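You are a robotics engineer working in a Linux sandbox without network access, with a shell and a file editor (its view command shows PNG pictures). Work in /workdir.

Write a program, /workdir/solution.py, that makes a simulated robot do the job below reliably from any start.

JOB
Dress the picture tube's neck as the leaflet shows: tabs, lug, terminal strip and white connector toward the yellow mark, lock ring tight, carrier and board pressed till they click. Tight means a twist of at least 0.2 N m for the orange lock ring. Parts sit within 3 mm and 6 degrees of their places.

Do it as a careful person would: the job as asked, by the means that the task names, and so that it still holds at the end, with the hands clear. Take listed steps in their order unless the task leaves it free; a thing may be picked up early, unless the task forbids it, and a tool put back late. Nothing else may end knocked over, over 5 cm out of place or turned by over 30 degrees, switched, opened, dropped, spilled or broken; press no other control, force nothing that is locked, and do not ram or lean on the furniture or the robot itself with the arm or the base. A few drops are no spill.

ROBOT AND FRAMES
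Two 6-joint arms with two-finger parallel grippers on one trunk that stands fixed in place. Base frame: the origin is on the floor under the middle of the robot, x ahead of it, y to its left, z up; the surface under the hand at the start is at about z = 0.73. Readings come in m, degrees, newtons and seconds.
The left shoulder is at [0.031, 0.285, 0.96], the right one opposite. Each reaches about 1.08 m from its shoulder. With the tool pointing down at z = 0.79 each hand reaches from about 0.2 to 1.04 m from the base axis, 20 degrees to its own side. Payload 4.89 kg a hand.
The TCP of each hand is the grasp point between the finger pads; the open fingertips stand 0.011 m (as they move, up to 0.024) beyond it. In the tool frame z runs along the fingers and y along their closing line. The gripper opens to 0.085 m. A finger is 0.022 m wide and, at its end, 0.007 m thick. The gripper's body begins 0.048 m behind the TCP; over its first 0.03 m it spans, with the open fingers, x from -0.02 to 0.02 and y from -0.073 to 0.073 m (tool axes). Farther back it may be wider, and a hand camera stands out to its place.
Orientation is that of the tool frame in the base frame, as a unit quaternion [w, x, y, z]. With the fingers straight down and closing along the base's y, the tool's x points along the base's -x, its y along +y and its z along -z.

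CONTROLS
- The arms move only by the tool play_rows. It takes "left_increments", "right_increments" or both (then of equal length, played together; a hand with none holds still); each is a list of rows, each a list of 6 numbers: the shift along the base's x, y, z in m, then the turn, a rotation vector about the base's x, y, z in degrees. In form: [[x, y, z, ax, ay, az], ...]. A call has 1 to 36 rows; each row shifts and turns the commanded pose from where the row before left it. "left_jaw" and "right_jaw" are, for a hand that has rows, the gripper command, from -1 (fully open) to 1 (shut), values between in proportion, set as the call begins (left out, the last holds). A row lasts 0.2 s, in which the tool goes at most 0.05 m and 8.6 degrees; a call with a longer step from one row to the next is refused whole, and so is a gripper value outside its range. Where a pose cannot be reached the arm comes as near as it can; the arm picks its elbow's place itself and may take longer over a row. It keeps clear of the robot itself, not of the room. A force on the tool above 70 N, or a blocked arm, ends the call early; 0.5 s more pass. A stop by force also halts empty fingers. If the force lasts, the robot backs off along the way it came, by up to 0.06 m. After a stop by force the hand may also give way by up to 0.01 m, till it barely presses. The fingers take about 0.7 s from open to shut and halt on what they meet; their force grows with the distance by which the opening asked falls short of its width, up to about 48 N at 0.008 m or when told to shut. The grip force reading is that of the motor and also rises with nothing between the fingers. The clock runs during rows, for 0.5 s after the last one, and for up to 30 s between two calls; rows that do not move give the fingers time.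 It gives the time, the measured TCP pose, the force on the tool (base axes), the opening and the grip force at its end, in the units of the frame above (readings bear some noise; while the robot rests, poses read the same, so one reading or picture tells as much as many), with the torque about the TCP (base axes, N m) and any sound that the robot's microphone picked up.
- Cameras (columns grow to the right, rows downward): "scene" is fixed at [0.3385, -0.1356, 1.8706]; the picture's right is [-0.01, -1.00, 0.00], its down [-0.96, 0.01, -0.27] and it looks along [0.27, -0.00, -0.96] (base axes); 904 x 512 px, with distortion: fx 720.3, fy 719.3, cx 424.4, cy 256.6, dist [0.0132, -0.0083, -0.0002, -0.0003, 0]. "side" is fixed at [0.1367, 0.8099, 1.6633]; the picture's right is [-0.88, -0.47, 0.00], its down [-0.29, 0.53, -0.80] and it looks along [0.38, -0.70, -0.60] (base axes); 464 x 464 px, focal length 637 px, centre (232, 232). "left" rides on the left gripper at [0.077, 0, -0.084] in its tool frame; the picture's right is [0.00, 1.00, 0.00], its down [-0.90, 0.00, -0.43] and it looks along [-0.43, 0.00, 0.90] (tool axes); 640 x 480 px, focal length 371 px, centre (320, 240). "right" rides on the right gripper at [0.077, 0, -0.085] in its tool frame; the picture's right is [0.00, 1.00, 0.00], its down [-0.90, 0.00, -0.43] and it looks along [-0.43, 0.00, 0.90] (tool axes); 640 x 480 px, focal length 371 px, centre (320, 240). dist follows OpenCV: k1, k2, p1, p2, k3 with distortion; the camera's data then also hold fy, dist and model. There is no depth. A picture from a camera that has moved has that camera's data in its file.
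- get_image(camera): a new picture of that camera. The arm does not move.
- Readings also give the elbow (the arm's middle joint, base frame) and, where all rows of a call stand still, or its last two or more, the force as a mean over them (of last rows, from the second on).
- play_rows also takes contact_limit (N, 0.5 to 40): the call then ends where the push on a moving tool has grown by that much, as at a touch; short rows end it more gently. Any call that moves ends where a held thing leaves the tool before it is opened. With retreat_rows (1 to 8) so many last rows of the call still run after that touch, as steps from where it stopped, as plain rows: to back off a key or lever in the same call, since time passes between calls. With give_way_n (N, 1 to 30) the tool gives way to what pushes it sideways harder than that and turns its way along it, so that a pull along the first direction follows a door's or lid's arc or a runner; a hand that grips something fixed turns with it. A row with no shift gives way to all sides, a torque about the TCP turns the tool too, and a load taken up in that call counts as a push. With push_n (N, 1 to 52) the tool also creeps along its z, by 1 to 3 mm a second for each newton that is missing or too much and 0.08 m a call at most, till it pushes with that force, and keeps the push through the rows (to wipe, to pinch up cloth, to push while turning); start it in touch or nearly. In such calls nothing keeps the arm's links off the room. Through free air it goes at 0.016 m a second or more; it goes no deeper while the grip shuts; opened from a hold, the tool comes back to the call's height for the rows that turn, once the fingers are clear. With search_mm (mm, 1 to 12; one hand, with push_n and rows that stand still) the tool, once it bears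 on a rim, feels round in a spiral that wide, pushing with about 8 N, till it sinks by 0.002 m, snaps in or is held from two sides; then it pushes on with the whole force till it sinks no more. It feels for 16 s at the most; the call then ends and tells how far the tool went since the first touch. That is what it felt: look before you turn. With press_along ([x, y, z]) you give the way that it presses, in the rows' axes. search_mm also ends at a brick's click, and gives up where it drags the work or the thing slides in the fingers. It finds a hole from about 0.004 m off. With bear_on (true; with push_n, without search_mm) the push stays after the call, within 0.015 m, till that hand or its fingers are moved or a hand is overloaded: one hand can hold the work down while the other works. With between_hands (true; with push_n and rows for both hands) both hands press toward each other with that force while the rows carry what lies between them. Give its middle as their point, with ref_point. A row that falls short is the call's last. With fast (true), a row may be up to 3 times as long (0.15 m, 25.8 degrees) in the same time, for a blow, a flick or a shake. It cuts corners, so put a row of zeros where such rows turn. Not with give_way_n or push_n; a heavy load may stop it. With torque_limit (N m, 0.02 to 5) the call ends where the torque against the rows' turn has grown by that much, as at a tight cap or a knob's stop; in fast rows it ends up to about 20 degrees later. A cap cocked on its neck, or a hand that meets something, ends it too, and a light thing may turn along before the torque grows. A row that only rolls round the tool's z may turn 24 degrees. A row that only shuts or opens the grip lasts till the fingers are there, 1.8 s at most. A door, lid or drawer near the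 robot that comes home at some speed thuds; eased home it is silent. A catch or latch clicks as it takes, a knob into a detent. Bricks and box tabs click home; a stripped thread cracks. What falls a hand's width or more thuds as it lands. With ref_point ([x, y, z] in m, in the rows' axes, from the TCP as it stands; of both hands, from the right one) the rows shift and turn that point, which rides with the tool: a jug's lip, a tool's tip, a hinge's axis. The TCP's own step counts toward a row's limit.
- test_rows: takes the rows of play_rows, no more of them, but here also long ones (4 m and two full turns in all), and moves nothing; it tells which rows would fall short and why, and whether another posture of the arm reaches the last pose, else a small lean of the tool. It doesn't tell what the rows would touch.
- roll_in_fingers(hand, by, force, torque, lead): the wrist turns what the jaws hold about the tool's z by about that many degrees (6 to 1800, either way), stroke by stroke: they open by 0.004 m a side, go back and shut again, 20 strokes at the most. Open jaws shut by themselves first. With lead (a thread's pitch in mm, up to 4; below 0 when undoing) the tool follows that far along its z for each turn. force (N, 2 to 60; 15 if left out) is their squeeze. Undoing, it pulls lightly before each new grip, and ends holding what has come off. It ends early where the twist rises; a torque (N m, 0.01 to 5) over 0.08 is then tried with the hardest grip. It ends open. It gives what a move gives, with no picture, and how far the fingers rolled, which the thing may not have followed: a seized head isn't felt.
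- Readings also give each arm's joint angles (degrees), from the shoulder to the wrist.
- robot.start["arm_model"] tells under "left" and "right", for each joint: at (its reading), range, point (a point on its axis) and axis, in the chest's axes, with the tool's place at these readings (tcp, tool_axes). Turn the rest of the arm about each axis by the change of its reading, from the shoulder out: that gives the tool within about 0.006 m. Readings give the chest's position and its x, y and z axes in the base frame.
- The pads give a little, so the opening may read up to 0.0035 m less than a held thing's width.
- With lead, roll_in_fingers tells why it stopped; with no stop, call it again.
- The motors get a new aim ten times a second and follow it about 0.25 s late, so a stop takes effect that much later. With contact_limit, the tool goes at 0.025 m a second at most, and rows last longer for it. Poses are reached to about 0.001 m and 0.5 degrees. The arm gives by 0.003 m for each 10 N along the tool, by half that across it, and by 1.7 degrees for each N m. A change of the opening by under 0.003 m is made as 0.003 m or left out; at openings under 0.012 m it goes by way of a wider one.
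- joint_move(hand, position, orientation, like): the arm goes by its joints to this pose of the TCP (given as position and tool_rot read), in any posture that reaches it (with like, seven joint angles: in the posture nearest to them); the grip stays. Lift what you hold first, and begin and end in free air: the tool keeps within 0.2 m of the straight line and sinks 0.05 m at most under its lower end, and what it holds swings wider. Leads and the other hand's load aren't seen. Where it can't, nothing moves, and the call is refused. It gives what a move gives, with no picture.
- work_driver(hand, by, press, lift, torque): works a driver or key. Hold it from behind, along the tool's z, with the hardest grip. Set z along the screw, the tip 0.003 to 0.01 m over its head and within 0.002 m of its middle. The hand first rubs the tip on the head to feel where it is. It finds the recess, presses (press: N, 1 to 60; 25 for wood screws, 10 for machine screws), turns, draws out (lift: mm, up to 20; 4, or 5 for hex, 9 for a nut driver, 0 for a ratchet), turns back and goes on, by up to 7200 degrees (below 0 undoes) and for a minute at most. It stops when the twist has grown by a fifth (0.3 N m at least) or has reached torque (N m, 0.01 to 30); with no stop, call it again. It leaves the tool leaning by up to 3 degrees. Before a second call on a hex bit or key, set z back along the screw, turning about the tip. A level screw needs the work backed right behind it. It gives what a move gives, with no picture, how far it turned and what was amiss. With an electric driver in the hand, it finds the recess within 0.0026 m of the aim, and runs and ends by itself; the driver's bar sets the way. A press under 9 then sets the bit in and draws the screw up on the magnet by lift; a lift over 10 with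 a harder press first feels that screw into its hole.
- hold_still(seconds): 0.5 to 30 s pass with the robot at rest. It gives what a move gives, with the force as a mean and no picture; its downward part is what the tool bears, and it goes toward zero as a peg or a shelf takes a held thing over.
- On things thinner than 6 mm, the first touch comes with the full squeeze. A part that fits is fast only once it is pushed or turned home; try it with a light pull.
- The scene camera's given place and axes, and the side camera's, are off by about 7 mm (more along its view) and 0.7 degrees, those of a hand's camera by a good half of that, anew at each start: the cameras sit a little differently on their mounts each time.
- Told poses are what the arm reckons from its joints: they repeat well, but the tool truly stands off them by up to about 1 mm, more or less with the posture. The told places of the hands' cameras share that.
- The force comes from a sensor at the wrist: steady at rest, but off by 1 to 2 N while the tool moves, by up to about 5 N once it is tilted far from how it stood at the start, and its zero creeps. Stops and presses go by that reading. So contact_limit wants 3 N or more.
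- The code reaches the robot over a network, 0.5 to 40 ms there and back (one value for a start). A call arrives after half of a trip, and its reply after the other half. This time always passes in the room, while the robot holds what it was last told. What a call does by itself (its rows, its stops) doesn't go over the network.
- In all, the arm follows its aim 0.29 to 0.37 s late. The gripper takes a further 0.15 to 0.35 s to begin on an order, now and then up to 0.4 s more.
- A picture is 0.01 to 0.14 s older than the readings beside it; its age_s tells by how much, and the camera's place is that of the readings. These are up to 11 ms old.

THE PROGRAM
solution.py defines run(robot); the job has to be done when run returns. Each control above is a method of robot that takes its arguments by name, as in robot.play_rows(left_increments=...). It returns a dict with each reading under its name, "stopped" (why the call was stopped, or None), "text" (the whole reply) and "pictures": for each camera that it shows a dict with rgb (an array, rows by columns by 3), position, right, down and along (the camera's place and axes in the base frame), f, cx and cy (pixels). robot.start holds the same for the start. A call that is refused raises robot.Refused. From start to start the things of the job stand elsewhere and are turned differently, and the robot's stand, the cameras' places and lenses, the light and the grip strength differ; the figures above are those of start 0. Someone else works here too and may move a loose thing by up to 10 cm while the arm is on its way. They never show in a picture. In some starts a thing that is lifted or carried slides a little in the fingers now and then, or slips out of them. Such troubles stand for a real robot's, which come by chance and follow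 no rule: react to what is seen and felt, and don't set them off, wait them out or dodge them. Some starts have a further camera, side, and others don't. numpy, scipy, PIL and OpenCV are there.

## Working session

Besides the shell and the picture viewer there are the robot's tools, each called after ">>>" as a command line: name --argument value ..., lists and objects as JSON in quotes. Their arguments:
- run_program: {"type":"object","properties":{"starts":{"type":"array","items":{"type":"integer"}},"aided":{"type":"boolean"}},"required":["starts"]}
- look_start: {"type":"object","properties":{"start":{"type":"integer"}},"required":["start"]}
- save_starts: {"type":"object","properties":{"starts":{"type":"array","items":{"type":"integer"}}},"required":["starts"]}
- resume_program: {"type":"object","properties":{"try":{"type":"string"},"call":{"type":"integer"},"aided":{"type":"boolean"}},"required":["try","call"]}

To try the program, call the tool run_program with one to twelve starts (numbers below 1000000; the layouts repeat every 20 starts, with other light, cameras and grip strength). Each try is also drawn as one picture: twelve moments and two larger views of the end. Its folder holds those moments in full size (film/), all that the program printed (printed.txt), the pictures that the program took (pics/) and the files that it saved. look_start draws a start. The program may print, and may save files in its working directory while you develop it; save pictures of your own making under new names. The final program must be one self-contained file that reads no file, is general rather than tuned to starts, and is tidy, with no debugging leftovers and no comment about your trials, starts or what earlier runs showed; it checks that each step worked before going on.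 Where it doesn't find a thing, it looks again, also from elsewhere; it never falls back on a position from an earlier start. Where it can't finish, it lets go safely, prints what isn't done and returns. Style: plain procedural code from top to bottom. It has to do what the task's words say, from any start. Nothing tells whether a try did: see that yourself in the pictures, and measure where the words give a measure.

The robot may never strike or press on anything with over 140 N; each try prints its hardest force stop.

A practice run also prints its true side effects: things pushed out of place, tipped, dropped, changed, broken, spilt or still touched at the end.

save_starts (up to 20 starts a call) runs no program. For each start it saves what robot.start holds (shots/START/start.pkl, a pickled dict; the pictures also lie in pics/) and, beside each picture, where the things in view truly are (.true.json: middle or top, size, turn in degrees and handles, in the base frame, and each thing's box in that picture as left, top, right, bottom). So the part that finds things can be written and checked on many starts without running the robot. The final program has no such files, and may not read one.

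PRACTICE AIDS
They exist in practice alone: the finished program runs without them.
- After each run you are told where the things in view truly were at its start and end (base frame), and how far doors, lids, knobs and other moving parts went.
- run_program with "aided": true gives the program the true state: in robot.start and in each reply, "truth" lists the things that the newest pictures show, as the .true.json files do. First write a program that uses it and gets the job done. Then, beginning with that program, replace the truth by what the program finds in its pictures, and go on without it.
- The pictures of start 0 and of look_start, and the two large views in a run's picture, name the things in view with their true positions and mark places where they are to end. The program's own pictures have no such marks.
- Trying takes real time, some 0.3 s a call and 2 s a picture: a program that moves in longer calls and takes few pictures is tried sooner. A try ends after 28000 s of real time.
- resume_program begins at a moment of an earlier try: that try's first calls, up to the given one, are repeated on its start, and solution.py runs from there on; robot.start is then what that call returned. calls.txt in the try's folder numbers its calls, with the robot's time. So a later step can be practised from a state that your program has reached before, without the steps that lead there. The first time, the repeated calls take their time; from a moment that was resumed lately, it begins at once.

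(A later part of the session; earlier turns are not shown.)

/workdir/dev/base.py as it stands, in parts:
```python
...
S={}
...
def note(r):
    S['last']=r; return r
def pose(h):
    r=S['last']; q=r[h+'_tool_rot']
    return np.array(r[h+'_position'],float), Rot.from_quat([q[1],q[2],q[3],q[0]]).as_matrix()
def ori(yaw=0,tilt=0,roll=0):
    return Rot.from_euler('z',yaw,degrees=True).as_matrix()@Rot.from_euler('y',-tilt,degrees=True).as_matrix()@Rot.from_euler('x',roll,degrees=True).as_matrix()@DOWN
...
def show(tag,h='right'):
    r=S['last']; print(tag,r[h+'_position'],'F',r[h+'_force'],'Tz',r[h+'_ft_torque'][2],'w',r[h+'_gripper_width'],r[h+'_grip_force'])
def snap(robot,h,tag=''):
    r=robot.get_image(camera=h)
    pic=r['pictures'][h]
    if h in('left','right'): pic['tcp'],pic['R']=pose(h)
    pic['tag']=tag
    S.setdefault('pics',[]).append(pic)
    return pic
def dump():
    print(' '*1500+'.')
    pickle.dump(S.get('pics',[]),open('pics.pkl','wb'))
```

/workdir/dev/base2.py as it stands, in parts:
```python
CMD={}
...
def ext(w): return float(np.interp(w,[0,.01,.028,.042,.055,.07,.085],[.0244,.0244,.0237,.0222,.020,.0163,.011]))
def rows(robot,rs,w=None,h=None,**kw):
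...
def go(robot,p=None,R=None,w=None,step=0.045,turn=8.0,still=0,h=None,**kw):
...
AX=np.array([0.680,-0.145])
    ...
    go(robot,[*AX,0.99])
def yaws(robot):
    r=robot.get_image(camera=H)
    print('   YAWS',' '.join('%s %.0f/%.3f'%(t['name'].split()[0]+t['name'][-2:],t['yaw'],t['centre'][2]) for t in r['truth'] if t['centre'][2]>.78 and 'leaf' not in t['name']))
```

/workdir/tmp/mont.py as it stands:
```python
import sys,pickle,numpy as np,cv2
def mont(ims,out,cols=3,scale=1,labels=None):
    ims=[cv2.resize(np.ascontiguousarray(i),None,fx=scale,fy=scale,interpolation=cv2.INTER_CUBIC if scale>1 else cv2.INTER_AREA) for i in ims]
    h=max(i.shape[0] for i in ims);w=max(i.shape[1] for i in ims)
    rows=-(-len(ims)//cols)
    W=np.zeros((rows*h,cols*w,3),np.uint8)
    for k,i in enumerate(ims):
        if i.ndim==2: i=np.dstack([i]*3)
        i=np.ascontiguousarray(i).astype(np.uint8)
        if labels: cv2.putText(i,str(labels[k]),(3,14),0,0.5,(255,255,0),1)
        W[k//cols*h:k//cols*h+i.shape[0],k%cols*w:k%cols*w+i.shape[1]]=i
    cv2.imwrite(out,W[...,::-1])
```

View /workdir/tmp/a.png

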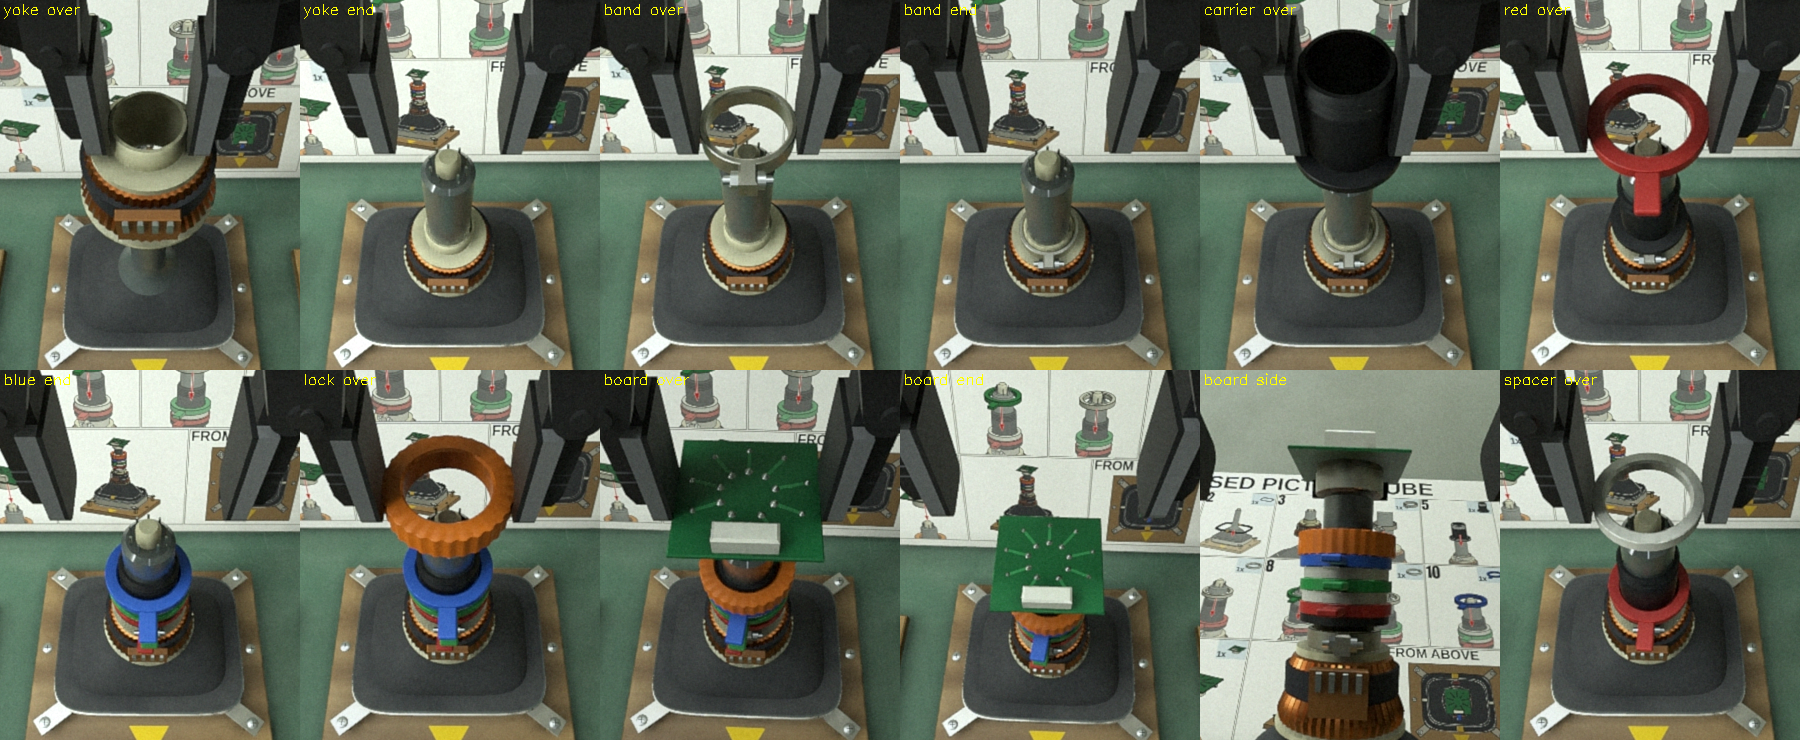

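```bash
cd /workdir; cat > dev/exp2.py <<'E'
def run(robot):
    note(robot.start)
    go(robot,w=.052,still=0); go(robot,[*AX,.909],R=ori(30)); go(robot,w=0)
    R=ori(-15,90)
    z=R[:,2]; c=np.array([*AX,0.8585])
    go(robot,c-z*.17+[0,.1,.1],R,h='left',w=.06); show('l','left'); print(S['last']['left_joint angles'])
    go(robot,c-z*.10,R,h='left'); show('l','left'); snap(robot,'left','l')
    go(robot,c-z*.012,R,h='left',step=.005,contact_limit=5); show('l','left'); print(S['last']['left_joint angles'])
    go(robot,h='left',w=0,still=2); show('l','left'); snap(robot,'left','l'); snap(robot,'side','l'); yaws(robot)
    for j in range(16):
        r=rows(robot,[[0,0,0,0,0,-2]]*2); print('tight',j,r['right_joint angles'][6],r['right_ft_torque'][2],r['left_ft_torque'][2]); yaws(robot)
        if abs(r['right_ft_torque'][2])>.6: break
    note(robot.hold_still(seconds=1)); show('hold')
    go(robot,w=.052); go(robot,h='left',w=.06); yaws(robot)
    dump()
E
cat dev/base.py dev/base2.py dev/exp2.py > solution.py
```

```text
(no output)
```

>>> resume_program --try "runs/008_start0" --call 219 --aided true

```text
start 0: the program ran to its end; ended at 373 s after 47 calls; force stops 0; side effects: none; picture: runs/011_start0/film.png
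truly, at the start (base frame, m): black degaussing coil middle [0.83, -0.429, 0.741], turned -110.0 degrees; copper deflection yoke middle [0.76, 0.005, 0.752], turned -20.0 degrees; steel clamp band middle [0.596, 0.03, 0.756], turned -130.0 degrees; red magnet ring middle [0.677, -0.322, 0.754], turned -40.0 degrees; white spacer ring middle [0.599, 0.103, 0.754], turned -90.0 degrees; green magnet ring middle [0.675, 0.024, 0.754], turned -65.0 degrees; white spacer ring middle [0.681, -0.393, 0.754], turned -90.0 degrees; blue magnet ring middle [0.594, -0.313, 0.754], turned -125.0 degrees; black ring carrier middle [0.681, 0.103, 0.771], turned 90.0 degrees; orange lock ring middle [0.599, -0.393, 0.757], turned 90.0 degrees; green neck board middle [0.565, 0.158, 0.74], turned -90.0 degrees
truly, at the end (base frame, m): black degaussing coil middle [0.829, -0.411, 0.741], turned -105.0 degrees; copper deflection yoke middle [0.68, -0.145, 0.833], turned -91.0 degrees; steel clamp band middle [0.676, -0.145, 0.849], turned -90.0 degrees; red magnet ring middle [0.675, -0.14, 0.862], turned -142.0 degrees; white spacer ring middle [0.679, -0.145, 0.877], turned -139.0 degrees; green magnet ring middle [0.675, -0.14, 0.872], turned -138.0 degrees; white spacer ring middle [0.68, -0.144, 0.867], turned -138.0 degrees; blue magnet ring middle [0.675, -0.139, 0.882], turned -139.0 degrees; black ring carrier middle [0.68, -0.145, 0.875], turned 42.0 degrees; orange lock ring middle [0.68, -0.145, 0.889], turned 40.0 degrees; green neck board middle [0.565, 0.158, 0.74], turned -90.0 degrees; picture tube leaflet middle [0.895, -0.097, 0.863], turned -90.0 degrees
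9 redng -134/0.862 whiteng -131/0.877 greenng -131/0.872 whiteng -131/0.867 blueng -132/0.882 blacker 50/0.875 orangeng 47/0.889
   >> ['the left forearm leant on something, up to 19 N']
tight 14 42.4 0.05 0.19
   YAWS copperke -91/0.833 steelnd -90/0.849 redng -138/0.862 whiteng -135/0.877 greenng -135/0.872 whiteng -135/0.867 blueng -136/0.882 blacker 46/0.875 orangeng 43/0.889
   >> ['the left forearm leant on something, up to 19 N']
tight 15 46.2 0.05 0.19
   YAWS copperke -91/0.833 steelnd -90/0.849 redng -142/0.862 whiteng -139/0.877 greenng -138/0.872 whiteng -138/0.867 blueng -139/0.882 blacker 42/0.875 orangeng 40/0.889
hold [0.6809, -0.1449, 0.9083] F [-2.7, -1.4, 2.1] Tz 0.04 w 0.0424 44.4
   >> ['the left forearm leant on something, up to 20 N']
   >> ['the left forearm leant on something, up to 19 N']
   YAWS copperke -91/0.833 steelnd -90/0.849 redng -142/0.862 whiteng -139/0.877 greenng -138/0.872 whiteng -138/0.867 blueng -139/0.882 blacker 42/0.875 orangeng 40/0.889
                                                                                                                                                                                                                                                                                                                                                                                                                                                                                                                                                                                                                                                                                                                                                                                                                                                                                                                                                                                                                                                                                                                                                                                                                                                                                                                                                                                                                                                          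                                                                                                  .
```

```bash
cd /workdir; cut -c1-220 runs/011*/printed.txt | grep -v "torque grew"| sed 's/\/0.8..//g; s/whiteng -[0-9]*//g' | grep "[a-z]" | head -70; cd tmp; python3 -c "
from mont import *
import glob
P=pickle.load(open(glob.glob('../runs/011*/pics.pkl')[0],'rb'))
mont([p['rgb'] for p in P],'a.png',3,.8)
"
```

```text
l [0.5164, -0.0011, 0.959] F [1.0, -1.0, -1.0] Tz 0.21 w 0.0604 0.0
l [0.583, -0.1191, 0.8588] F [1.0, -0.3, -0.8] Tz 0.12 w 0.0604 0.1
   >> ['the left forearm leant on something, up to 74 N', 'stopped in row 7 (left hand): the arm was blocked (forearm on something outside); the comm']
l [0.6029, -0.1276, 0.857] F [1.3, -0.9, -0.6] Tz 0.19 w 0.0604 0.1
   >> ['the left forearm leant on something, up to 22 N']
l [0.6029, -0.1282, 0.8566] F [0.4, -0.8, -1.5] Tz 0.2 w 0.0 36.6
   YAWS copperke -91 steelnd -90 redng -95  greenng -91  blueng -92 blacker 89 orangeng 99
   >> ['the left forearm leant on something, up to 17 N']
tight 0 -13.9 0.05 0.19
   YAWS copperke -91 steelnd -90 redng -96  greenng -93  blueng -94 blacker 87 orangeng 95
   >> ['the left forearm leant on something, up to 17 N']
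tight 1 -9.7 0.05 0.21
   YAWS copperke -91 steelnd -90 redng -99  greenng -95  blueng -96 blacker 85 orangeng 91
   >> ['the left forearm leant on something, up to 17 N']
tight 2 -6.0 0.06 0.19
   YAWS copperke -91 steelnd -90 redng -101  greenng -97  blueng -98 blacker 83 orangeng 87
   >> ['the left forearm leant on something, up to 17 N']
tight 3 -1.9 0.05 0.21
   YAWS copperke -91 steelnd -90 redng -103  greenng -100  blueng -101 blacker 80 orangeng 83
   >> ['the left forearm leant on something, up to 17 N']
tight 4 2.2 0.06 0.22
   YAWS copperke -91 steelnd -90 redng -106  greenng -103  blueng -104 blacker 77 orangeng 79
   >> ['the left forearm leant on something, up to 17 N']
tight 5 6.3 0.06 0.2
   YAWS copperke -91 steelnd -90 redng -109  greenng -105  blueng -106 blacker 75 orangeng 75
   >> ['the left forearm leant on something, up to 17 N']
tight 6 10.2 0.05 0.19
   YAWS copperke -91 steelnd -90 redng -111  greenng -108  blueng -109 blacker 72 orangeng 71
   >> ['the left forearm leant on something, up to 18 N']
tight 7 14.3 0.05 0.19
   YAWS copperke -91 steelnd -90 redng -114  greenng -111  blueng -112 blacker 69 orangeng 67
   >> ['the left forearm leant on something, up to 17 N']
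tight 8 18.3 0.05 0.16
   YAWS copperke -91 steelnd -90 redng -118  greenng -114  blueng -115 blacker 66 orangeng 64
   >> ['the left forearm leant on something, up to 17 N']
tight 9 22.3 0.06 0.18
   YAWS copperke -91 steelnd -90 redng -121  greenng -118  blueng -119 blacker 62 orangeng 60
   >> ['the left forearm leant on something, up to 17 N']
tight 10 26.3 0.04 0.21
   YAWS copperke -91 steelnd -90 redng -124  greenng -121  blueng -122 blacker 59 orangeng 57
   >> ['the left forearm leant on something, up to 17 N']
tight 11 30.2 0.05 0.19
   YAWS copperke -91 steelnd -90 redng -127  greenng -124  blueng -125 blacker 56 orangeng 54
   >> ['the left forearm leant on something, up to 19 N']
tight 12 34.2 0.06 0.18
   YAWS copperke -91 steelnd -90 redng -131  greenng -127  blueng -128 blacker 53 orangeng 51
   >> ['the left forearm leant on something, up to 17 N']
tight 13 38.1 0.06 0.17
   YAWS copperke -91 steelnd -90 redng -134  greenng -131  blueng -132 blacker 50 orangeng 47
   >> ['the left forearm leant on something, up to 19 N']
tight 14 42.4 0.05 0.19
   YAWS copperke -91 steelnd -90 redng -138  greenng -135  blueng -136 blacker 46 orangeng 43
   >> ['the left forearm leant on something, up to 19 N']
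tight 15 46.2 0.05 0.19
   YAWS copperke -91 steelnd -90 redng -142  greenng -138  blueng -139 blacker 42 orangeng 40
hold [0.6809, -0.1449, 0.9083] F [-2.7, -1.4, 2.1] Tz 0.04 w 0.0424 44.4
   >> ['the left forearm leant on something, up to 20 N']
   >> ['the left forearm leant on something, up to 19 N']
   YAWS copperke -91 steelnd -90 redng -142  greenng -138  blueng -139 blacker 42 orangeng 40
```

View /workdir/tmp/a.png

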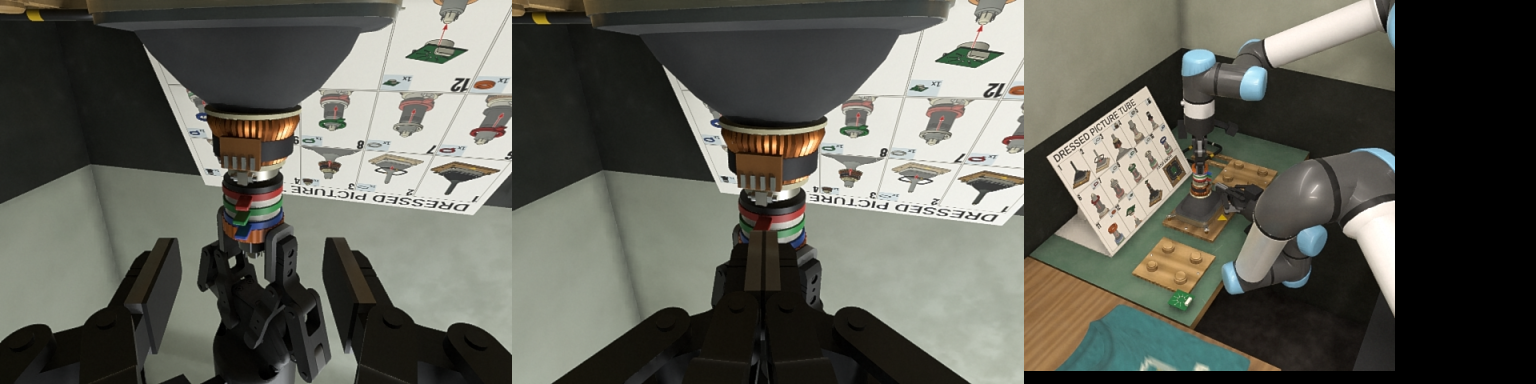

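```bash
cd /workdir; python3 - <<'E'
s=open('dev/base2.py').read()
s=s[:s.index('def yaws')]+'''
def yaws(robot):
    r=robot.get_image(camera=H); Y={t['name'].split()[0]+t['name'][-2:]:t['yaw'] for t in r['truth']}
    return 'blue %d carrier %d rel %d'%(Y['blueng'],Y['blacker'],(Y['orangeng']-Y['blacker']+180)%360-180)
'''
open('dev/base2.py','w').write(s)
E
cat > dev/exp2.py <<'E'
def run(robot):
    note(robot.start)
    def turn(tag,a,**kw):
        j0=S['last']['right_joint angles'][6]
        try: r=rows(robot,[[0,0,0,0,0,-x] for x in a],**kw)
        except robot.Refused as e: print(tag,'refused',e); return
        print(tag,a if len(a)<6 else a[0],kw,'turned %.1f'%(r['right_joint angles'][6]-j0),bool(r['stopped']),'Tz',r['right_ft_torque'][2],yaws(robot))
    def reset():
        CMD.pop(H,None)
        go(robot,w=.052,still=0); go(robot,[*AX,.908],R=ori(-30)); go(robot,w=0)
        turn('  undo',[-22]*4); turn('  seat',[3]*30,torque_limit=.07); note(robot.hold_still(seconds=.5))
    for tag,a,kw in [('A',[24],{}),('B',[18,18],{}),('C',[25],dict(fast=True)),('D',[36],dict(fast=True)),('E',[20,20,20,10],dict(torque_limit=.3,retreat_rows=1)),('F',[12]*5,dict(torque_limit=.3)),('G',[8]*8,dict(torque_limit=.3))]:
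        reset(); turn(tag,a,**kw)
        if tag in 'FG': note(robot.hold_still(seconds=.5)); turn('   more',[10])
    reset()
    r=note(robot.roll_in_fingers(hand='right',by=90,force=40,torque=.35,lead=1.5)); print([l for l in r['text'].split('\n') if not l.startswith(('left','right','chest'))],r['right_ft_torque'],yaws(robot))
    dump()
E
cat dev/base.py dev/base2.py dev/exp2.py > solution.py
```

```text
(no output)
```

>>> resume_program --try "runs/008_start0" --call 219 --aided true

```text
start 0: the program ran to its end; ended at 489 s after 84 calls; force stops 0; side effects: none; picture: runs/012_start0/film.png
truly, at the start (base frame, m): black degaussing coil middle [0.83, -0.429, 0.741], turned -110.0 degrees; copper deflection yoke middle [0.76, 0.005, 0.752], turned -20.0 degrees; steel clamp band middle [0.596, 0.03, 0.756], turned -130.0 degrees; red magnet ring middle [0.677, -0.322, 0.754], turned -40.0 degrees; white spacer ring middle [0.599, 0.103, 0.754], turned -90.0 degrees; green magnet ring middle [0.675, 0.024, 0.754], turned -65.0 degrees; white spacer ring middle [0.681, -0.393, 0.754], turned -90.0 degrees; blue magnet ring middle [0.594, -0.313, 0.754], turned -125.0 degrees; black ring carrier middle [0.681, 0.103, 0.771], turned 90.0 degrees; orange lock ring middle [0.599, -0.393, 0.757], turned 90.0 degrees; green neck board middle [0.565, 0.158, 0.74], turned -90.0 degrees
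truly, at the end (base frame, m): black degaussing coil middle [0.829, -0.411, 0.741], turned -105.0 degrees; copper deflection yoke middle [0.68, -0.145, 0.833], turned -91.0 degrees; steel clamp band middle [0.676, -0.145, 0.849], turned -90.0 degrees; red magnet ring middle [0.676, -0.139, 0.862], turned -149.0 degrees; white spacer ring middle [0.68, -0.145, 0.877], turned -152.0 degrees; green magnet ring middle [0.676, -0.139, 0.872], turned -149.0 degrees; white spacer ring middle [0.68, -0.145, 0.867], turned -147.0 degrees; blue magnet ring middle [0.677, -0.139, 0.882], turned -156.0 degrees; black ring carrier middle [0.68, -0.145, 0.875], turned 36.0 degrees; orange lock ring middle [0.68, -0.145, 0.889], turned 28.0 degrees; green neck board middle [0.565, 0.158, 0.74], turned -90.0 degrees; picture tube leaflet middle [0.895, -0.097, 0.863], turned -90.0 degrees; folded teal t-shirt middle [0.533, 0.383, 0.759], turned -89.0 degrees; folded teal t-shirt middle [0.541, 0.386, 0.739], turned -91.0 degrees
04 blue -123 carrier 67 rel -12
  undo [-22, -22, -22, -22] {} turned -88.1 False Tz -0.02 blue -120 carrier 71 rel 71
   >> ['stopped in row 21 (right hand): the torque grew by the amount asked; the commanded pose is']
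  seat 3 {'torque_limit': 0.07} turned 58.5 True Tz -0.04 blue -123 carrier 67 rel 15
   >> ['stopped in row 4 (right hand): the torque grew by the amount asked; the commanded pose is ']
G 8 {'torque_limit': 0.3} turned 27.3 True Tz -0.06 blue -131 carrier 59 rel -4
   more [10] {} turned 9.9 False Tz 0.05 blue -135 carrier 55 rel -10
  undo [-22, -22, -22, -22] {} turned -88.3 False Tz -0.04 blue -132 carrier 58 rel 76
   >> ['stopped in row 21 (right hand): the torque grew by the amount asked; the commanded pose is']
  seat 3 {'torque_limit': 0.07} turned 60.2 True Tz -0.05 blue -136 carrier 55 rel 18
['time_s: 489.4', 'fingers rolled: 41.0', 'strokes: 2', 'stopped: the twist at the wrist rose to the torque asked for'] [0.07, 0.01, 0.01] blue -156 carrier 36 rel -8
                                                                                                                                                                                                                                                                                                                                                                                                                                                                                                                                                                                                                                                                                                                                                                                                                                                                                                                                                                                                                                                                                                                                                                                                                                                                                                                                                                                                                                                                                                                                                            .
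```

```bash
cd /workdir; cut -c1-320 runs/012*/printed.txt | grep -v "torque grew by"| grep "[a-z]" | head -70
```

```text
  undo [-22, -22, -22, -22] {} turned -88.0 False Tz -0.03 blue -91 carrier 90 rel 97
  seat 3 {'torque_limit': 0.07} turned 77.9 True Tz -0.05 blue -95 carrier 89 rel 21
A [24] {} turned 23.6 False Tz 0.06 blue -99 carrier 86 rel 1
  undo [-22, -22, -22, -22] {} turned -88.2 False Tz -0.03 blue -96 carrier 88 rel 87
  seat 3 {'torque_limit': 0.07} turned 76.8 True Tz -0.06 blue -104 carrier 83 rel 15
B [18, 18] {} turned 35.6 False Tz 0.07 blue -110 carrier 77 rel -14
  undo [-22, -22, -22, -22] {} turned -87.9 False Tz -0.04 blue -106 carrier 81 rel 70
  seat 3 {'torque_limit': 0.07} turned 50.8 True Tz -0.03 blue -109 carrier 79 rel 21
C [25] {'fast': True} turned 24.9 False Tz 0.05 blue -113 carrier 75 rel 0
  undo [-22, -22, -22, -22] {} turned -88.1 False Tz -0.04 blue -110 carrier 78 rel 85
  seat 3 {'torque_limit': 0.07} turned 59.2 True Tz -0.05 blue -112 carrier 77 rel 27
D refused row 1 steps farther than a row can; nothing moved
  undo [-22, -22, -22, -22] {} turned -88.0 False Tz -0.04 blue -111 carrier 77 rel 115
  seat 3 {'torque_limit': 0.07} turned 89.9 False Tz 0.05 blue -113 carrier 76 rel 26
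E refused retreat_rows goes with contact_limit, without reach_with, and is less than the rows
  undo [-22, -22, -22, -22] {} turned -87.7 False Tz -0.05 blue -113 carrier 76 rel 114
  seat 3 {'torque_limit': 0.07} turned 89.4 True Tz 0.0 blue -114 carrier 76 rel 25
F [12, 12, 12, 12, 12] {'torque_limit': 0.3} turned 38.4 True Tz -0.15 blue -119 carrier 71 rel -7
   more [10] {} turned 9.9 False Tz 0.04 blue -123 carrier 67 rel -12
  undo [-22, -22, -22, -22] {} turned -88.1 False Tz -0.02 blue -120 carrier 71 rel 71
  seat 3 {'torque_limit': 0.07} turned 58.5 True Tz -0.04 blue -123 carrier 67 rel 15
G 8 {'torque_limit': 0.3} turned 27.3 True Tz -0.06 blue -131 carrier 59 rel -4
   more [10] {} turned 9.9 False Tz 0.05 blue -135 carrier 55 rel -10
  undo [-22, -22, -22, -22] {} turned -88.3 False Tz -0.04 blue -132 carrier 58 rel 76
  seat 3 {'torque_limit': 0.07} turned 60.2 True Tz -0.05 blue -136 carrier 55 rel 18
['time_s: 489.4', 'fingers rolled: 41.0', 'strokes: 2', 'stopped: the twist at the wrist rose to the torque asked for'] [0.07, 0.01, 0.01] blue -156 carrier 36 rel -8
```

```bash
cd /workdir; cat > dev/exp2.py <<'E'
def run(robot):
    note(robot.start)
    go(robot,[0.40,0.45,1.15],h='left')
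    def err(): return ((pose(H)[0]-CMD[H][0])*1e4).round().astype(int)
    def seq(tag,steps,**kw):
        E=[]
        for d in steps:
            go(robot,CMD[H][0]+np.array(d)/1000,**kw); E.append(err())
        print(tag)
        for k in range(3): print('  ',' '.join('%3d'%e[k] for e in E))
    go(robot,[.58,-.145,.93],ori(0))
    seq('x .1',[[.1,0,0]]*20+[[-.1,0,0]]*20)
    seq('y .1',[[0,.1,0]]*20+[[0,-.1,0]]*20)
    seq('z -1',[[0,0,-1]]*25)
    seq('z +-3',[[0,0,-3],[0,0,3]]*8)
    seq('z -3 cl',[[0,0,-3]]*16,contact_limit=3,step=.001)
    seq('z +-30',[[0,0,30],[0,0,-30]]*5)
    dump()
E
cat dev/base.py dev/base2.py dev/exp2.py > solution.py
```

```text
(no output)
```

>>> run_program --starts '[3]' --aided true

```text
start 3: the program ran to its end; ended at 144 s after 149 calls; force stops 0; side effects: none; picture: runs/013_start3/film.png
truly, at the start (base frame, m): black degaussing coil middle [0.825, -0.44, 0.742], turned 162.0 degrees; copper deflection yoke middle [0.76, 0.005, 0.752], turned -20.0 degrees; steel clamp band middle [0.596, 0.03, 0.756], turned -130.0 degrees; red magnet ring middle [0.677, -0.322, 0.754], turned -40.0 degrees; white spacer ring middle [0.599, 0.103, 0.754], turned -90.0 degrees; green magnet ring middle [0.675, 0.024, 0.754], turned -65.0 degrees; white spacer ring middle [0.681, -0.393, 0.754], turned -90.0 degrees; blue magnet ring middle [0.594, -0.313, 0.754], turned -125.0 degrees; black ring carrier middle [0.681, 0.103, 0.771], turned 90.0 degrees; orange lock ring middle [0.599, -0.393, 0.757], turned 90.0 degrees; green neck board middle [0.585, -0.031, 0.74], turned 146.0 degrees; folded teal t-shirt middle [0.533, 0.383, 0.759], turned -89.0 degrees
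truly, at the end (base frame, m): black degaussing coil middle [0.825, -0.44, 0.742], turned 162.0 degrees; copper deflection yoke middle [0.76, 0.005, 0.752], turned -20.0 degrees; steel clamp band middle [0.596, 0.03, 0.756], turned -130.0 degrees; red magnet ring middle [0.677, -0.322, 0.754], turned -40.0 degrees; white spacer ring middle [0.599, 0.103, 0.754], turned -90.0 degrees; green magnet ring middle [0.675, 0.024, 0.754], turned -65.0 degrees; white spacer ring middle [0.681, -0.393, 0.754], turned -90.0 degrees; blue magnet ring middle [0.594, -0.313, 0.754], turned -125.0 degrees; black ring carrier middle [0.681, 0.103, 0.771], turned 90.0 degrees; orange lock ring middle [0.599, -0.393, 0.757], turned 90.0 degrees; green neck board middle [0.585, -0.031, 0.74], turned 146.0 degrees; picture tube leaflet middle [0.894, -0.1, 0.863], turned -90.0 degrees; folded teal t-shirt middle [0.533, 0.383, 0.759], turned -89.0 degrees; folded teal t-shirt middle [0.541, 0.386, 0.739], turned -91.0 degrees
  4   4   4   4   4   4   4   2   2   2   2   2   2   2   2   2   2   2   2   2   4   4   4   4   4   4   4   4   4   4   4   3   3
z -1
    -6  -8  -8  -8 -10  -8 -12 -10 -10  -9 -10 -11  -7 -11  -9  -9  -8  -9  -8  -8  -9 -10   0  -2  -2
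    -2  -3  -4   1   0  -2   0  -2  -1   1   1   1  -1   0   2   1  -9  -8  -8  -8  -9  -8  -6  -5  -7
     4   2   0   1   0   1   2   0   1  -2   7   4   2   1   1   2   2   1   1   0   1   0   0   1   1
z +-3
    -2  -3  -1  -3  -2  -3  -5  -2  -4  -2  -3  -4  -5  -5  -4  -5
    -3  -5  -5  -5  -5  -5  -5  -4  -6  -6  -3  -6  -4  -1  -5  -4
     4   3   5   7   4   5   3   3   5   2   6   4   4   3   5   5
z -3 cl
    -2  -4  -5  -5  -3  -5  -5  -5  -3  -4  -2  -5  -1  -3  -6  -2
    -2  -3  -3   0  -1   0   1   1   0   4  -8  -7  -7  -8  -6  -7
     4   1  -4  -5  -6  -7  -9 -16 -14 -14 -16 -18 -20 -26 -28 -28
z +-30
    -5  -2  -7  -3  -7  -4  -5  -4  -8  -2
    -5  -3  -7  -4  -5  -5  -3  -3  -3  -1
   -31 -27 -25 -29 -31 -28 -30 -31 -26 -30
                                                                                                                                                                                                                                                                                                                                                                                                                                                                                                                                                                                                                                                                                                                                                                                                                                                                                                                                                                                                                                                                                                                                                                                                                                                                                                                                                                                                                                                                                                                                                            .
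```

```bash
cd /workdir; cut -c1-320 runs/013*/printed.txt | grep "[a-z0-9]" | head -70
```

```text
x .1
   -10 -11 -12   0  -2  -3  -4  -5  -6  -7  -8  -9  -1  -2  -4  -5  -6  -7  -8  -9  -8  -7  -6  -5  -4  -2  -2  -1   0  -7  -6  -5  -4  -3  -2  -1   0   1   2   3
    -1  -1  -1  -5  -4  -4  -4  -4  -4  -4  -4  -4   0   0   0   0   0   0   0   0   0   0   0   0   0   0   0   0   0  -4  -4  -4  -4  -4  -4  -4  -4  -4  -4  -4
     3   2   3   3   4   3   3   3   3   3   3   3   3   3   3   3   3   3   3   3   3   3   3   3   3   3   3   3   3   4   4   4   4   4   4   4   4   4   4   4
y .1
     3   3   3   3   1   1   2   1   2   1   1   2   1   2  -4  -4  -4  -4  -4  -4  -4  -4  -4  -4  -4  -4  -4   0   0   0   0   0   0   0   0   0   0  -7  -8  -8
    -5  -6  -7  -8   2   0  -1  -2  -3  -4  -5  -6  -7  -8   1   0  -1  -2  -3  -4  -3  -2  -1   0   1   2   3  -7  -5  -4  -3  -2  -1   0   1   2   3  -6  -3  -2
     4   4   4   4   4   4   4   4   4   4   4   4   4   4   2   2   2   2   2   2   2   2   2   2   2   2   2   4   4   4   4   4   4   4   4   4   4   4   3   3
z -1
    -6  -8  -8  -8 -10  -8 -12 -10 -10  -9 -10 -11  -7 -11  -9  -9  -8  -9  -8  -8  -9 -10   0  -2  -2
    -2  -3  -4   1   0  -2   0  -2  -1   1   1   1  -1   0   2   1  -9  -8  -8  -8  -9  -8  -6  -5  -7
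     4   2   0   1   0   1   2   0   1  -2   7   4   2   1   1   2   2   1   1   0   1   0   0   1   1
z +-3
    -2  -3  -1  -3  -2  -3  -5  -2  -4  -2  -3  -4  -5  -5  -4  -5
    -3  -5  -5  -5  -5  -5  -5  -4  -6  -6  -3  -6  -4  -1  -5  -4
     4   3   5   7   4   5   3   3   5   2   6   4   4   3   5   5
z -3 cl
    -2  -4  -5  -5  -3  -5  -5  -5  -3  -4  -2  -5  -1  -3  -6  -2
    -2  -3  -3   0  -1   0   1   1   0   4  -8  -7  -7  -8  -6  -7
     4   1  -4  -5  -6  -7  -9 -16 -14 -14 -16 -18 -20 -26 -28 -28
z +-30
    -5  -2  -7  -3  -7  -4  -5  -4  -8  -2
    -5  -3  -7  -4  -5  -5  -3  -3  -3  -1
   -31 -27 -25 -29 -31 -28 -30 -31 -26 -30
```

```bash
cd /workdir; cat > dev/exp3.py <<'E'
def shot(robot,tag):
    r=robot.get_image(camera=H); pic=r['pictures'][H]; pic['tcp'],pic['R']=pose(H); pic['tag']=tag; pic['w']=S['last'][H+'_gripper_width']; pic['truth']=r['truth']; S.setdefault('pics',[]).append(pic)
    return r['truth']
OFF={'band':.0036,'red':.0066,'green mag':.0066,'blue':.0066}
def where(T,name,near=None):
    c=[t for t in T if name in t['name']]
    if not c: return None
    if near is not None: c.sort(key=lambda t:np.linalg.norm(np.array(t['centre'])-near))
    t=c[0]; a=np.radians(t['yaw']-90)
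    return np.array(t['centre'])-OFF.get(name,0)*np.array([np.cos(a),np.sin(a),0]),t['yaw'],t['tilt']
def run(robot):
    try: main(robot)
    finally: dump()
def main(robot):
    note(robot.start)
    AX[:]=where(robot.start['truth'],'lock')[0][:2]+[.081,.248]
    print('AX',AX)
    go(robot,[0.40,0.45,1.15],h='left')
    T=[]
    for d,o in [([-.06,-.25,1.04],(0,-5,0)),([-.08,0,1.04],(0,-5,0)),([-.07,.22,1.04],(0,-5,0)),([0,0,.98],(90,0,0)),([0,0,.98],(0,25,0)),([0,0,.98],(-90,0,0)),([0,0,.98],(0,-15,20)),([0,0,.98],(0,0,-20))]:
        go(robot,np.array(d)+[*AX,0],ori(*o),still=1); T+=shot(robot,'cal')
    go(robot,[*AX,.95],ori(0),still=1); shot(robot,'tube'); go(robot,[*AX,1.0])
    c=where(T,'coil')[0]; p=[c[0]-.02,max(c[1],AX[1]-.265)]
    go(robot,[*p,1.0]); go(robot,[*p,.87],still=1); shot(robot,'coil above'); go(robot,[*p,1.0])
    for name,dia,tip,h in [('yoke',.0265,.768,.044),('band',.0325,.756,.008),('carrier',.027,.758,.038),('red',.041,.753,.005),('spacer',.039,.753,.005),('green mag',.041,.753,.005),('spacer',.039,.753,.005),('blue',.041,.753,.005),('lock',.044,.757,.01),('board',.048,.7395,.021)]:
        S['n']=S.get('n',0)+(name=='spacer')
        f=where(T,name,np.array([.6,-.5 if S['n']==1 else .1,.75]))
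        if f is None or np.hypot(f[0][0]-.06,f[0][1]+.42)>.85: continue
        c,yaw,_=f
        go(robot,[*c[:2],1.0],ori(0),w=.085); go(robot,[*c[:2],tip+.06],still=1)
        c2,yaw,_=where(shot(robot,name+' above'),name,c)
        if np.linalg.norm(c2-c)>.003: print('MOVED',name,c,c2,S['last']['time_s'])
        c=c2; yaw=(yaw+90+180)%360-180
        if name in('carrier','spacer','lock'): yaw=0
        y1=0
        if abs(yaw)>120: y1=-90*np.sign(yaw); yaw+=y1
        go(robot,[*c[:2],tip+.06],ori(yaw),w=dia+.016,still=1); shot(robot,name+' turned')
        go(robot,[*c[:2],tip+ext(dia)],step=.01); go(robot,w=0,still=1)
        def rel(tag):
            f=where(shot(robot,name+' '+tag),name,pose(H)[0]); p,R=pose(H)
            if f is None: return np.full(5,99.)
            return np.r_[R.T@(f[0]-p)*1000,(f[1]-np.degrees(np.arctan2(-R[1,0],-R[0,0]))+270)%360-180,f[2]]
        r0=rel('gripped'); t0=S['last']['time_s']
        def chk(tag):
            r1=rel(tag); d=r1-r0; d[3]=(d[3]+180)%360-180
            if np.abs(d).max()>1.6: print('SLID',name,tag,d.round(1),'t',t0,S['last']['time_s'],pose(H)[0],S['last']['right_gripper_width'])
            return r1
        go(robot,[*c[:2],tip+ext(dia)+.03],step=.01); go(robot,[*c[:2],1.0],still=1); chk('lifted')
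        go(robot,[*AX,1.0],ori(y1)); go(robot,[*AX,.935+r0[2]/1000+h/2],still=1); r1=chk('over')
        if S['last']['right_gripper_width']<.01: print('LOST',name,where(S['pics'][-1]['truth'],name)); continue
        p,R=pose(H); e=(p+R@r1[:3]/1000)[:2]-AX
        go(robot,[*(AX-e),.875],step=.003,contact_limit=5); shot(robot,name+' down'); z=pose(H)[0][2]
        if name in ('carrier','board'):
            for k in range(18):
                r=go(robot,CMD[H][0]+[0,0,-.0015],still=2)
                if r['right_force'][2]>45 or 'heard' in r: break
            print('press',name,r['right_force'],round(pose(H)[0][2]-z,4),r['right_grip_force'])
            go(robot,[*(AX-e),pose(H)[0][2]])
        go(robot,w=dia+.008,still=1); go(robot,[*AX,.96],step=.02); go(robot,R=ori(0),w=.085,still=1)
        f=where(shot(robot,name+' end'),name,np.array([*AX,.9])); print('end',name,z,f and (f[0].round(3),f[1:]))
        go(robot,[*AX,1.0])
E
cat dev/base.py dev/base2.py dev/exp3.py > solution.py
```

```text
(no output)
```

>>> run_program --starts '[1,2,3,4,5,7,8,9,11,14,15,18]' --aided true

```text
start 1: the program ran to its end; ended at 340 s after 258 calls; force stops 0; side effects: none; picture: runs/014_start1/film.png
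truly, at the start (base frame, m): black degaussing coil middle [0.735, -0.45, 0.747], turned -90.0 degrees; copper deflection yoke middle [0.71, -0.045, 0.752], turned -20.0 degrees; steel clamp band middle [0.546, -0.021, 0.756], turned -130.0 degrees; red magnet ring middle [0.627, -0.372, 0.754], turned -40.0 degrees; white spacer ring middle [0.549, 0.053, 0.754], turned -90.0 degrees; green magnet ring middle [0.625, -0.026, 0.754], turned -65.0 degrees; white spacer ring middle [0.631, -0.443, 0.754], turned -90.0 degrees; blue magnet ring middle [0.544, -0.363, 0.754], turned -125.0 degrees; black ring carrier middle [0.631, 0.053, 0.771], turned 90.0 degrees; orange lock ring middle [0.549, -0.443, 0.757], turned 90.0 degrees; green neck board middle [0.553, 0.117, 0.74], turned 82.0 degrees; folded teal t-shirt middle [0.484, 0.333, 0.759], turned -89.0 degrees; folded teal t-shirt middle [0.491, 0.336, 0.739], turned -91.0 degrees
truly, at the end (base frame, m): black degaussing coil middle [0.735, -0.45, 0.747], turned -90.0 degrees; copper deflection yoke middle [0.63, -0.195, 0.833], turned -90.0 degrees; steel clamp band middle [0.626, -0.195, 0.849], turned -90.0 degrees; red magnet ring middle [0.624, -0.195, 0.862], turned -89.0 degrees; white spacer ring middle [0.63, -0.195, 0.877], turned -90.0 degrees; green magnet ring middle [0.624, -0.195, 0.872], turned -90.0 degrees; white spacer ring middle [0.63, -0.195, 0.867], turned -90.0 degrees; blue magnet ring middle [0.623, -0.195, 0.882], turned -90.0 degrees; black ring carrier middle [0.63, -0.195, 0.875], turned 100.0 degrees; orange lock ring middle [0.63, -0.195, 0.894], turned 91.0 degrees; green neck board middle [0.63, -0.195, 0.924], turned -91.0 degrees; picture tube leaflet middle [0.844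, -0.15, 0.863], turned -90.0 degrees; folded teal t-shirt middle [0.484, 0.333, 0.759], turned -89.0 degrees; folded teal t-shirt middle [0.491, 0.336, 0.739], turned -91.0 degrees
rray([ 0.63 , -0.195,  0.833]), (-90.0, 0))
end band 0.8735 (array([ 0.63 , -0.195,  0.849]), (-90.0, 0))
SLID carrier lifted [-0.2  0.1 -0.2  9.   0. ] t 103.5 106.9 [0.6296 0.0533 0.999 ] 0.0281
SLID carrier over [ 0.8 -0.2  0.3  9.   0. ] t 103.5 109.9 [ 0.6286 -0.1944  0.9615] 0.0281
   >> ['heard: snap']
press carrier [-0.6, -1.3, 11.6] -0.0013 40.6
end carrier 0.8848 (array([ 0.63 , -0.195,  0.875]), (100.0, 0))
end red 0.8828 (array([ 0.631, -0.195,  0.862]), (-89.0, 0))
end spacer 0.8887 (array([ 0.63 , -0.195,  0.867]), (-90.0, 0))
end green mag 0.8929 (array([ 0.63 , -0.195,  0.872]), (-90.0, 0))
end spacer 0.8982 (array([ 0.63 , -0.195,  0.877]), (-90.0, 0))
end blue 0.9027 (array([ 0.63 , -0.195,  0.882]), (-90.0, 0))
end lock 0.9161 (array([ 0.63 , -0.195,  0.894]), (91.0, 0))
SLID board over [-1.6  0.7  0.6 -0.2  0. ] t 298.9 308.4 [ 0.627  -0.1936  0.9691] 0.0467
press board [-2.3, -4.4, 45.2] -0.0038 40.5
end board 0.9491 (array([ 0.63 , -0.195,  0.924]), (-91.0, 0))
                                                                                                                                                                                                                                                                                                                                                                                                                                                                                                                                                                                                                                                                                                                                                                                                                                                                                                                                                                                                                                                                                                                                                                                                                                                                    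                                                                                                                                                                                                                                                                                        .

start 2: the program ran to its end; ended at 342 s after 259 calls; force stops 0; side effects: none; picture: runs/014_start2/film.png
truly, at the start (base frame, m): black degaussing coil middle [0.846, -0.478, 0.741], turned -60.0 degrees; copper deflection yoke middle [0.76, 0.005, 0.752], turned -20.0 degrees; steel clamp band middle [0.596, 0.03, 0.756], turned -130.0 degrees; red magnet ring middle [0.677, -0.322, 0.754], turned -40.0 degrees; white spacer ring middle [0.599, 0.103, 0.754], turned -90.0 degrees; green magnet ring middle [0.674, 0.024, 0.754], turned -69.0 degrees; white spacer ring middle [0.681, -0.393, 0.754], turned -90.0 degrees; blue magnet ring middle [0.594, -0.313, 0.754], turned -125.0 degrees; black ring carrier middle [0.681, 0.103, 0.771], turned 90.0 degrees; orange lock ring middle [0.599, -0.393, 0.757], turned 90.0 degrees; green neck board middle [0.648, 0.169, 0.74], turned 86.0 degrees; folded teal t-shirt middle [0.533, 0.383, 0.759], turned -89.0 degrees; folded teal t-shirt middle [0.541, 0.386, 0.739], turned -91.0 degrees
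truly, at the end (base frame, m): black degaussing coil middle [0.846, -0.478, 0.741], turned -60.0 degrees; copper deflection yoke middle [0.68, -0.145, 0.833], turned -90.0 degrees; steel clamp band middle [0.677, -0.145, 0.849], turned -90.0 degrees; red magnet ring middle [0.674, -0.145, 0.862], turned -89.0 degrees; white spacer ring middle [0.681, -0.144, 0.877], turned -90.0 degrees; green magnet ring middle [0.674, -0.144, 0.872], turned -96.0 degrees; white spacer ring middle [0.68, -0.144, 0.867], turned -90.0 degrees; blue magnet ring middle [0.674, -0.144, 0.882], turned -90.0 degrees; black ring carrier middle [0.68, -0.145, 0.875], turned 90.0 degrees; orange lock ring middle [0.68, -0.145, 0.894], turned 90.0 degrees; green neck board middle [0.68, -0.145, 0.922], turned -90.0 degrees; picture tube leaflet middle [0.894, -0.1, 0.863], turned -90.0 degrees; folded teal t-shirt middle [0.533, 0.383, 0.759], turned -89.0 degrees; folded teal t-shirt middle [0.541, 0.386, 0.739], turned -91.0 degrees
AX [ 0.68  -0.145]
end yoke 0.8738 (array([ 0.68 , -0.145,  0.833]), (-90.0, 0))
end band 0.8732 (array([ 0.681, -0.145,  0.849]), (-90.0, 0))
   >> ['heard: snap']
press carrier [-1.7, 0.7, 17.1] -0.0011 37.4
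end carrier 0.8844 (array([ 0.68 , -0.145,  0.875]), (90.0, 0))
end red 0.8979 (array([ 0.681, -0.145,  0.862]), (-89.0, 0))
end spacer 0.889 (array([ 0.68 , -0.144,  0.867]), (-90.0, 0))
SLID green mag over [-0.4  0.4  1.1 -6.   0. ] t 193.3 199.4 [ 0.6775 -0.1449  0.9572] 0.0411
end green mag 0.8931 (array([ 0.68 , -0.145,  0.872]), (-96.0, 0))
end spacer 0.8975 (array([ 0.681, -0.144,  0.877]), (-90.0, 0))
end blue 0.9028 (array([ 0.681, -0.144,  0.882]), (-90.0, 0))
end lock 0.9164 (array([ 0.68 , -0.145,  0.894]), (90.0, 0))
   >> ['heard: snap']
press board [-8.5, -9.0, 36.8] -0.0051 38.1
end board 0.948 (array([ 0.68 , -0.145,  0.922]), (-90.0, 0))
                                                                                                                                                                                                                                                                                                                                                                                                                                                                                                                                                                                                                                                                                                                                                                                                                                                                                                                                                                                                                                                                                                                                                                                                                                                                                                                                                                                                                                                                                                                                                            .

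start 3: the program ran to its end; ended at 300 s after 239 calls; force stops 0; side effects: none; picture: runs/014_start3/film.png
truly, at the start (base frame, m): black degaussing coil middle [0.825, -0.44, 0.742], turned 162.0 degrees; copper deflection yoke middle [0.76, 0.005, 0.752], turned -20.0 degrees; steel clamp band middle [0.596, 0.03, 0.756], turned -130.0 degrees; red magnet ring middle [0.677, -0.322, 0.754], turned -40.0 degrees; white spacer ring middle [0.599, 0.103, 0.754], turned -90.0 degrees; green magnet ring middle [0.675, 0.024, 0.754], turned -65.0 degrees; white spacer ring middle [0.681, -0.393, 0.754], turned -90.0 degrees; blue magnet ring middle [0.594, -0.313, 0.754], turned -125.0 degrees; black ring carrier middle [0.681, 0.103, 0.771], turned 90.0 degrees; orange lock ring middle [0.599, -0.393, 0.757], turned 90.0 degrees; green neck board middle [0.585, -0.031, 0.74], turned 146.0 degrees; folded teal t-shirt middle [0.533, 0.383, 0.759], turned -89.0 degrees
truly, at the end (base frame, m): black degaussing coil middle [0.825, -0.44, 0.742], turned 162.0 degrees; copper deflection yoke middle [0.754, 0.011, 0.752], turned -12.0 degrees; steel clamp band middle [0.675, -0.142, 0.823], turned -110.0 degrees; red magnet ring middle [0.674, -0.145, 0.863], turned -91.0 degrees; white spacer ring middle [0.68, -0.146, 0.878], turned -91.0 degrees; green magnet ring middle [0.673, -0.143, 0.873], turned -104.0 degrees; white spacer ring middle [0.68, -0.145, 0.868], turned -91.0 degrees; blue magnet ring middle [0.673, -0.145, 0.883], turned -96.0 degrees; black ring carrier middle [0.68, -0.145, 0.876], turned 90.0 degrees; orange lock ring middle [0.68, -0.145, 0.895], turned 90.0 degrees; green neck board middle [0.648, -0.033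, 0.74], turned -8.0 degrees; picture tube leaflet middle [0.894, -0.1, 0.863], turned -90.0 degrees; folded teal t-shirt middle [0.533, 0.383, 0.759], turned -89.0 degrees; folded teal t-shirt middle [0.541, 0.386, 0.739], turned -91.0 degrees
26 48.6
end carrier 0.9389 (array([ 0.68 , -0.145,  0.876]), (91.0, 0))
end red 0.9171 (array([ 0.681, -0.144,  0.863]), (-92.0, 0))
end spacer 0.8886 (array([ 0.68 , -0.146,  0.868]), (-90.0, 0))
SLID green mag over [ -0.3   0.1   0.1 -10.8   0. ] t 186.7 192.7 [ 0.6787 -0.1468  0.9574] 0.0409
end green mag 0.8942 (array([ 0.68 , -0.145,  0.873]), (-102.0, 0))
end spacer 0.9165 (array([ 0.681, -0.144,  0.878]), (-90.0, 0))
SLID blue lifted [ 0.4  0.1  0.4 -5.   0. ] t 239.3 242.8 [ 0.5979 -0.3184  1.    ] 0.0415
SLID blue over [-0.1 -0.2  0.4 -5.9  0. ] t 239.3 245.7 [ 0.679  -0.1461  0.958 ] 0.0415
end blue 0.9045 (array([ 0.681, -0.145,  0.883]), (-96.0, 0))
end lock 0.9172 (array([ 0.68 , -0.145,  0.895]), (90.0, 0))
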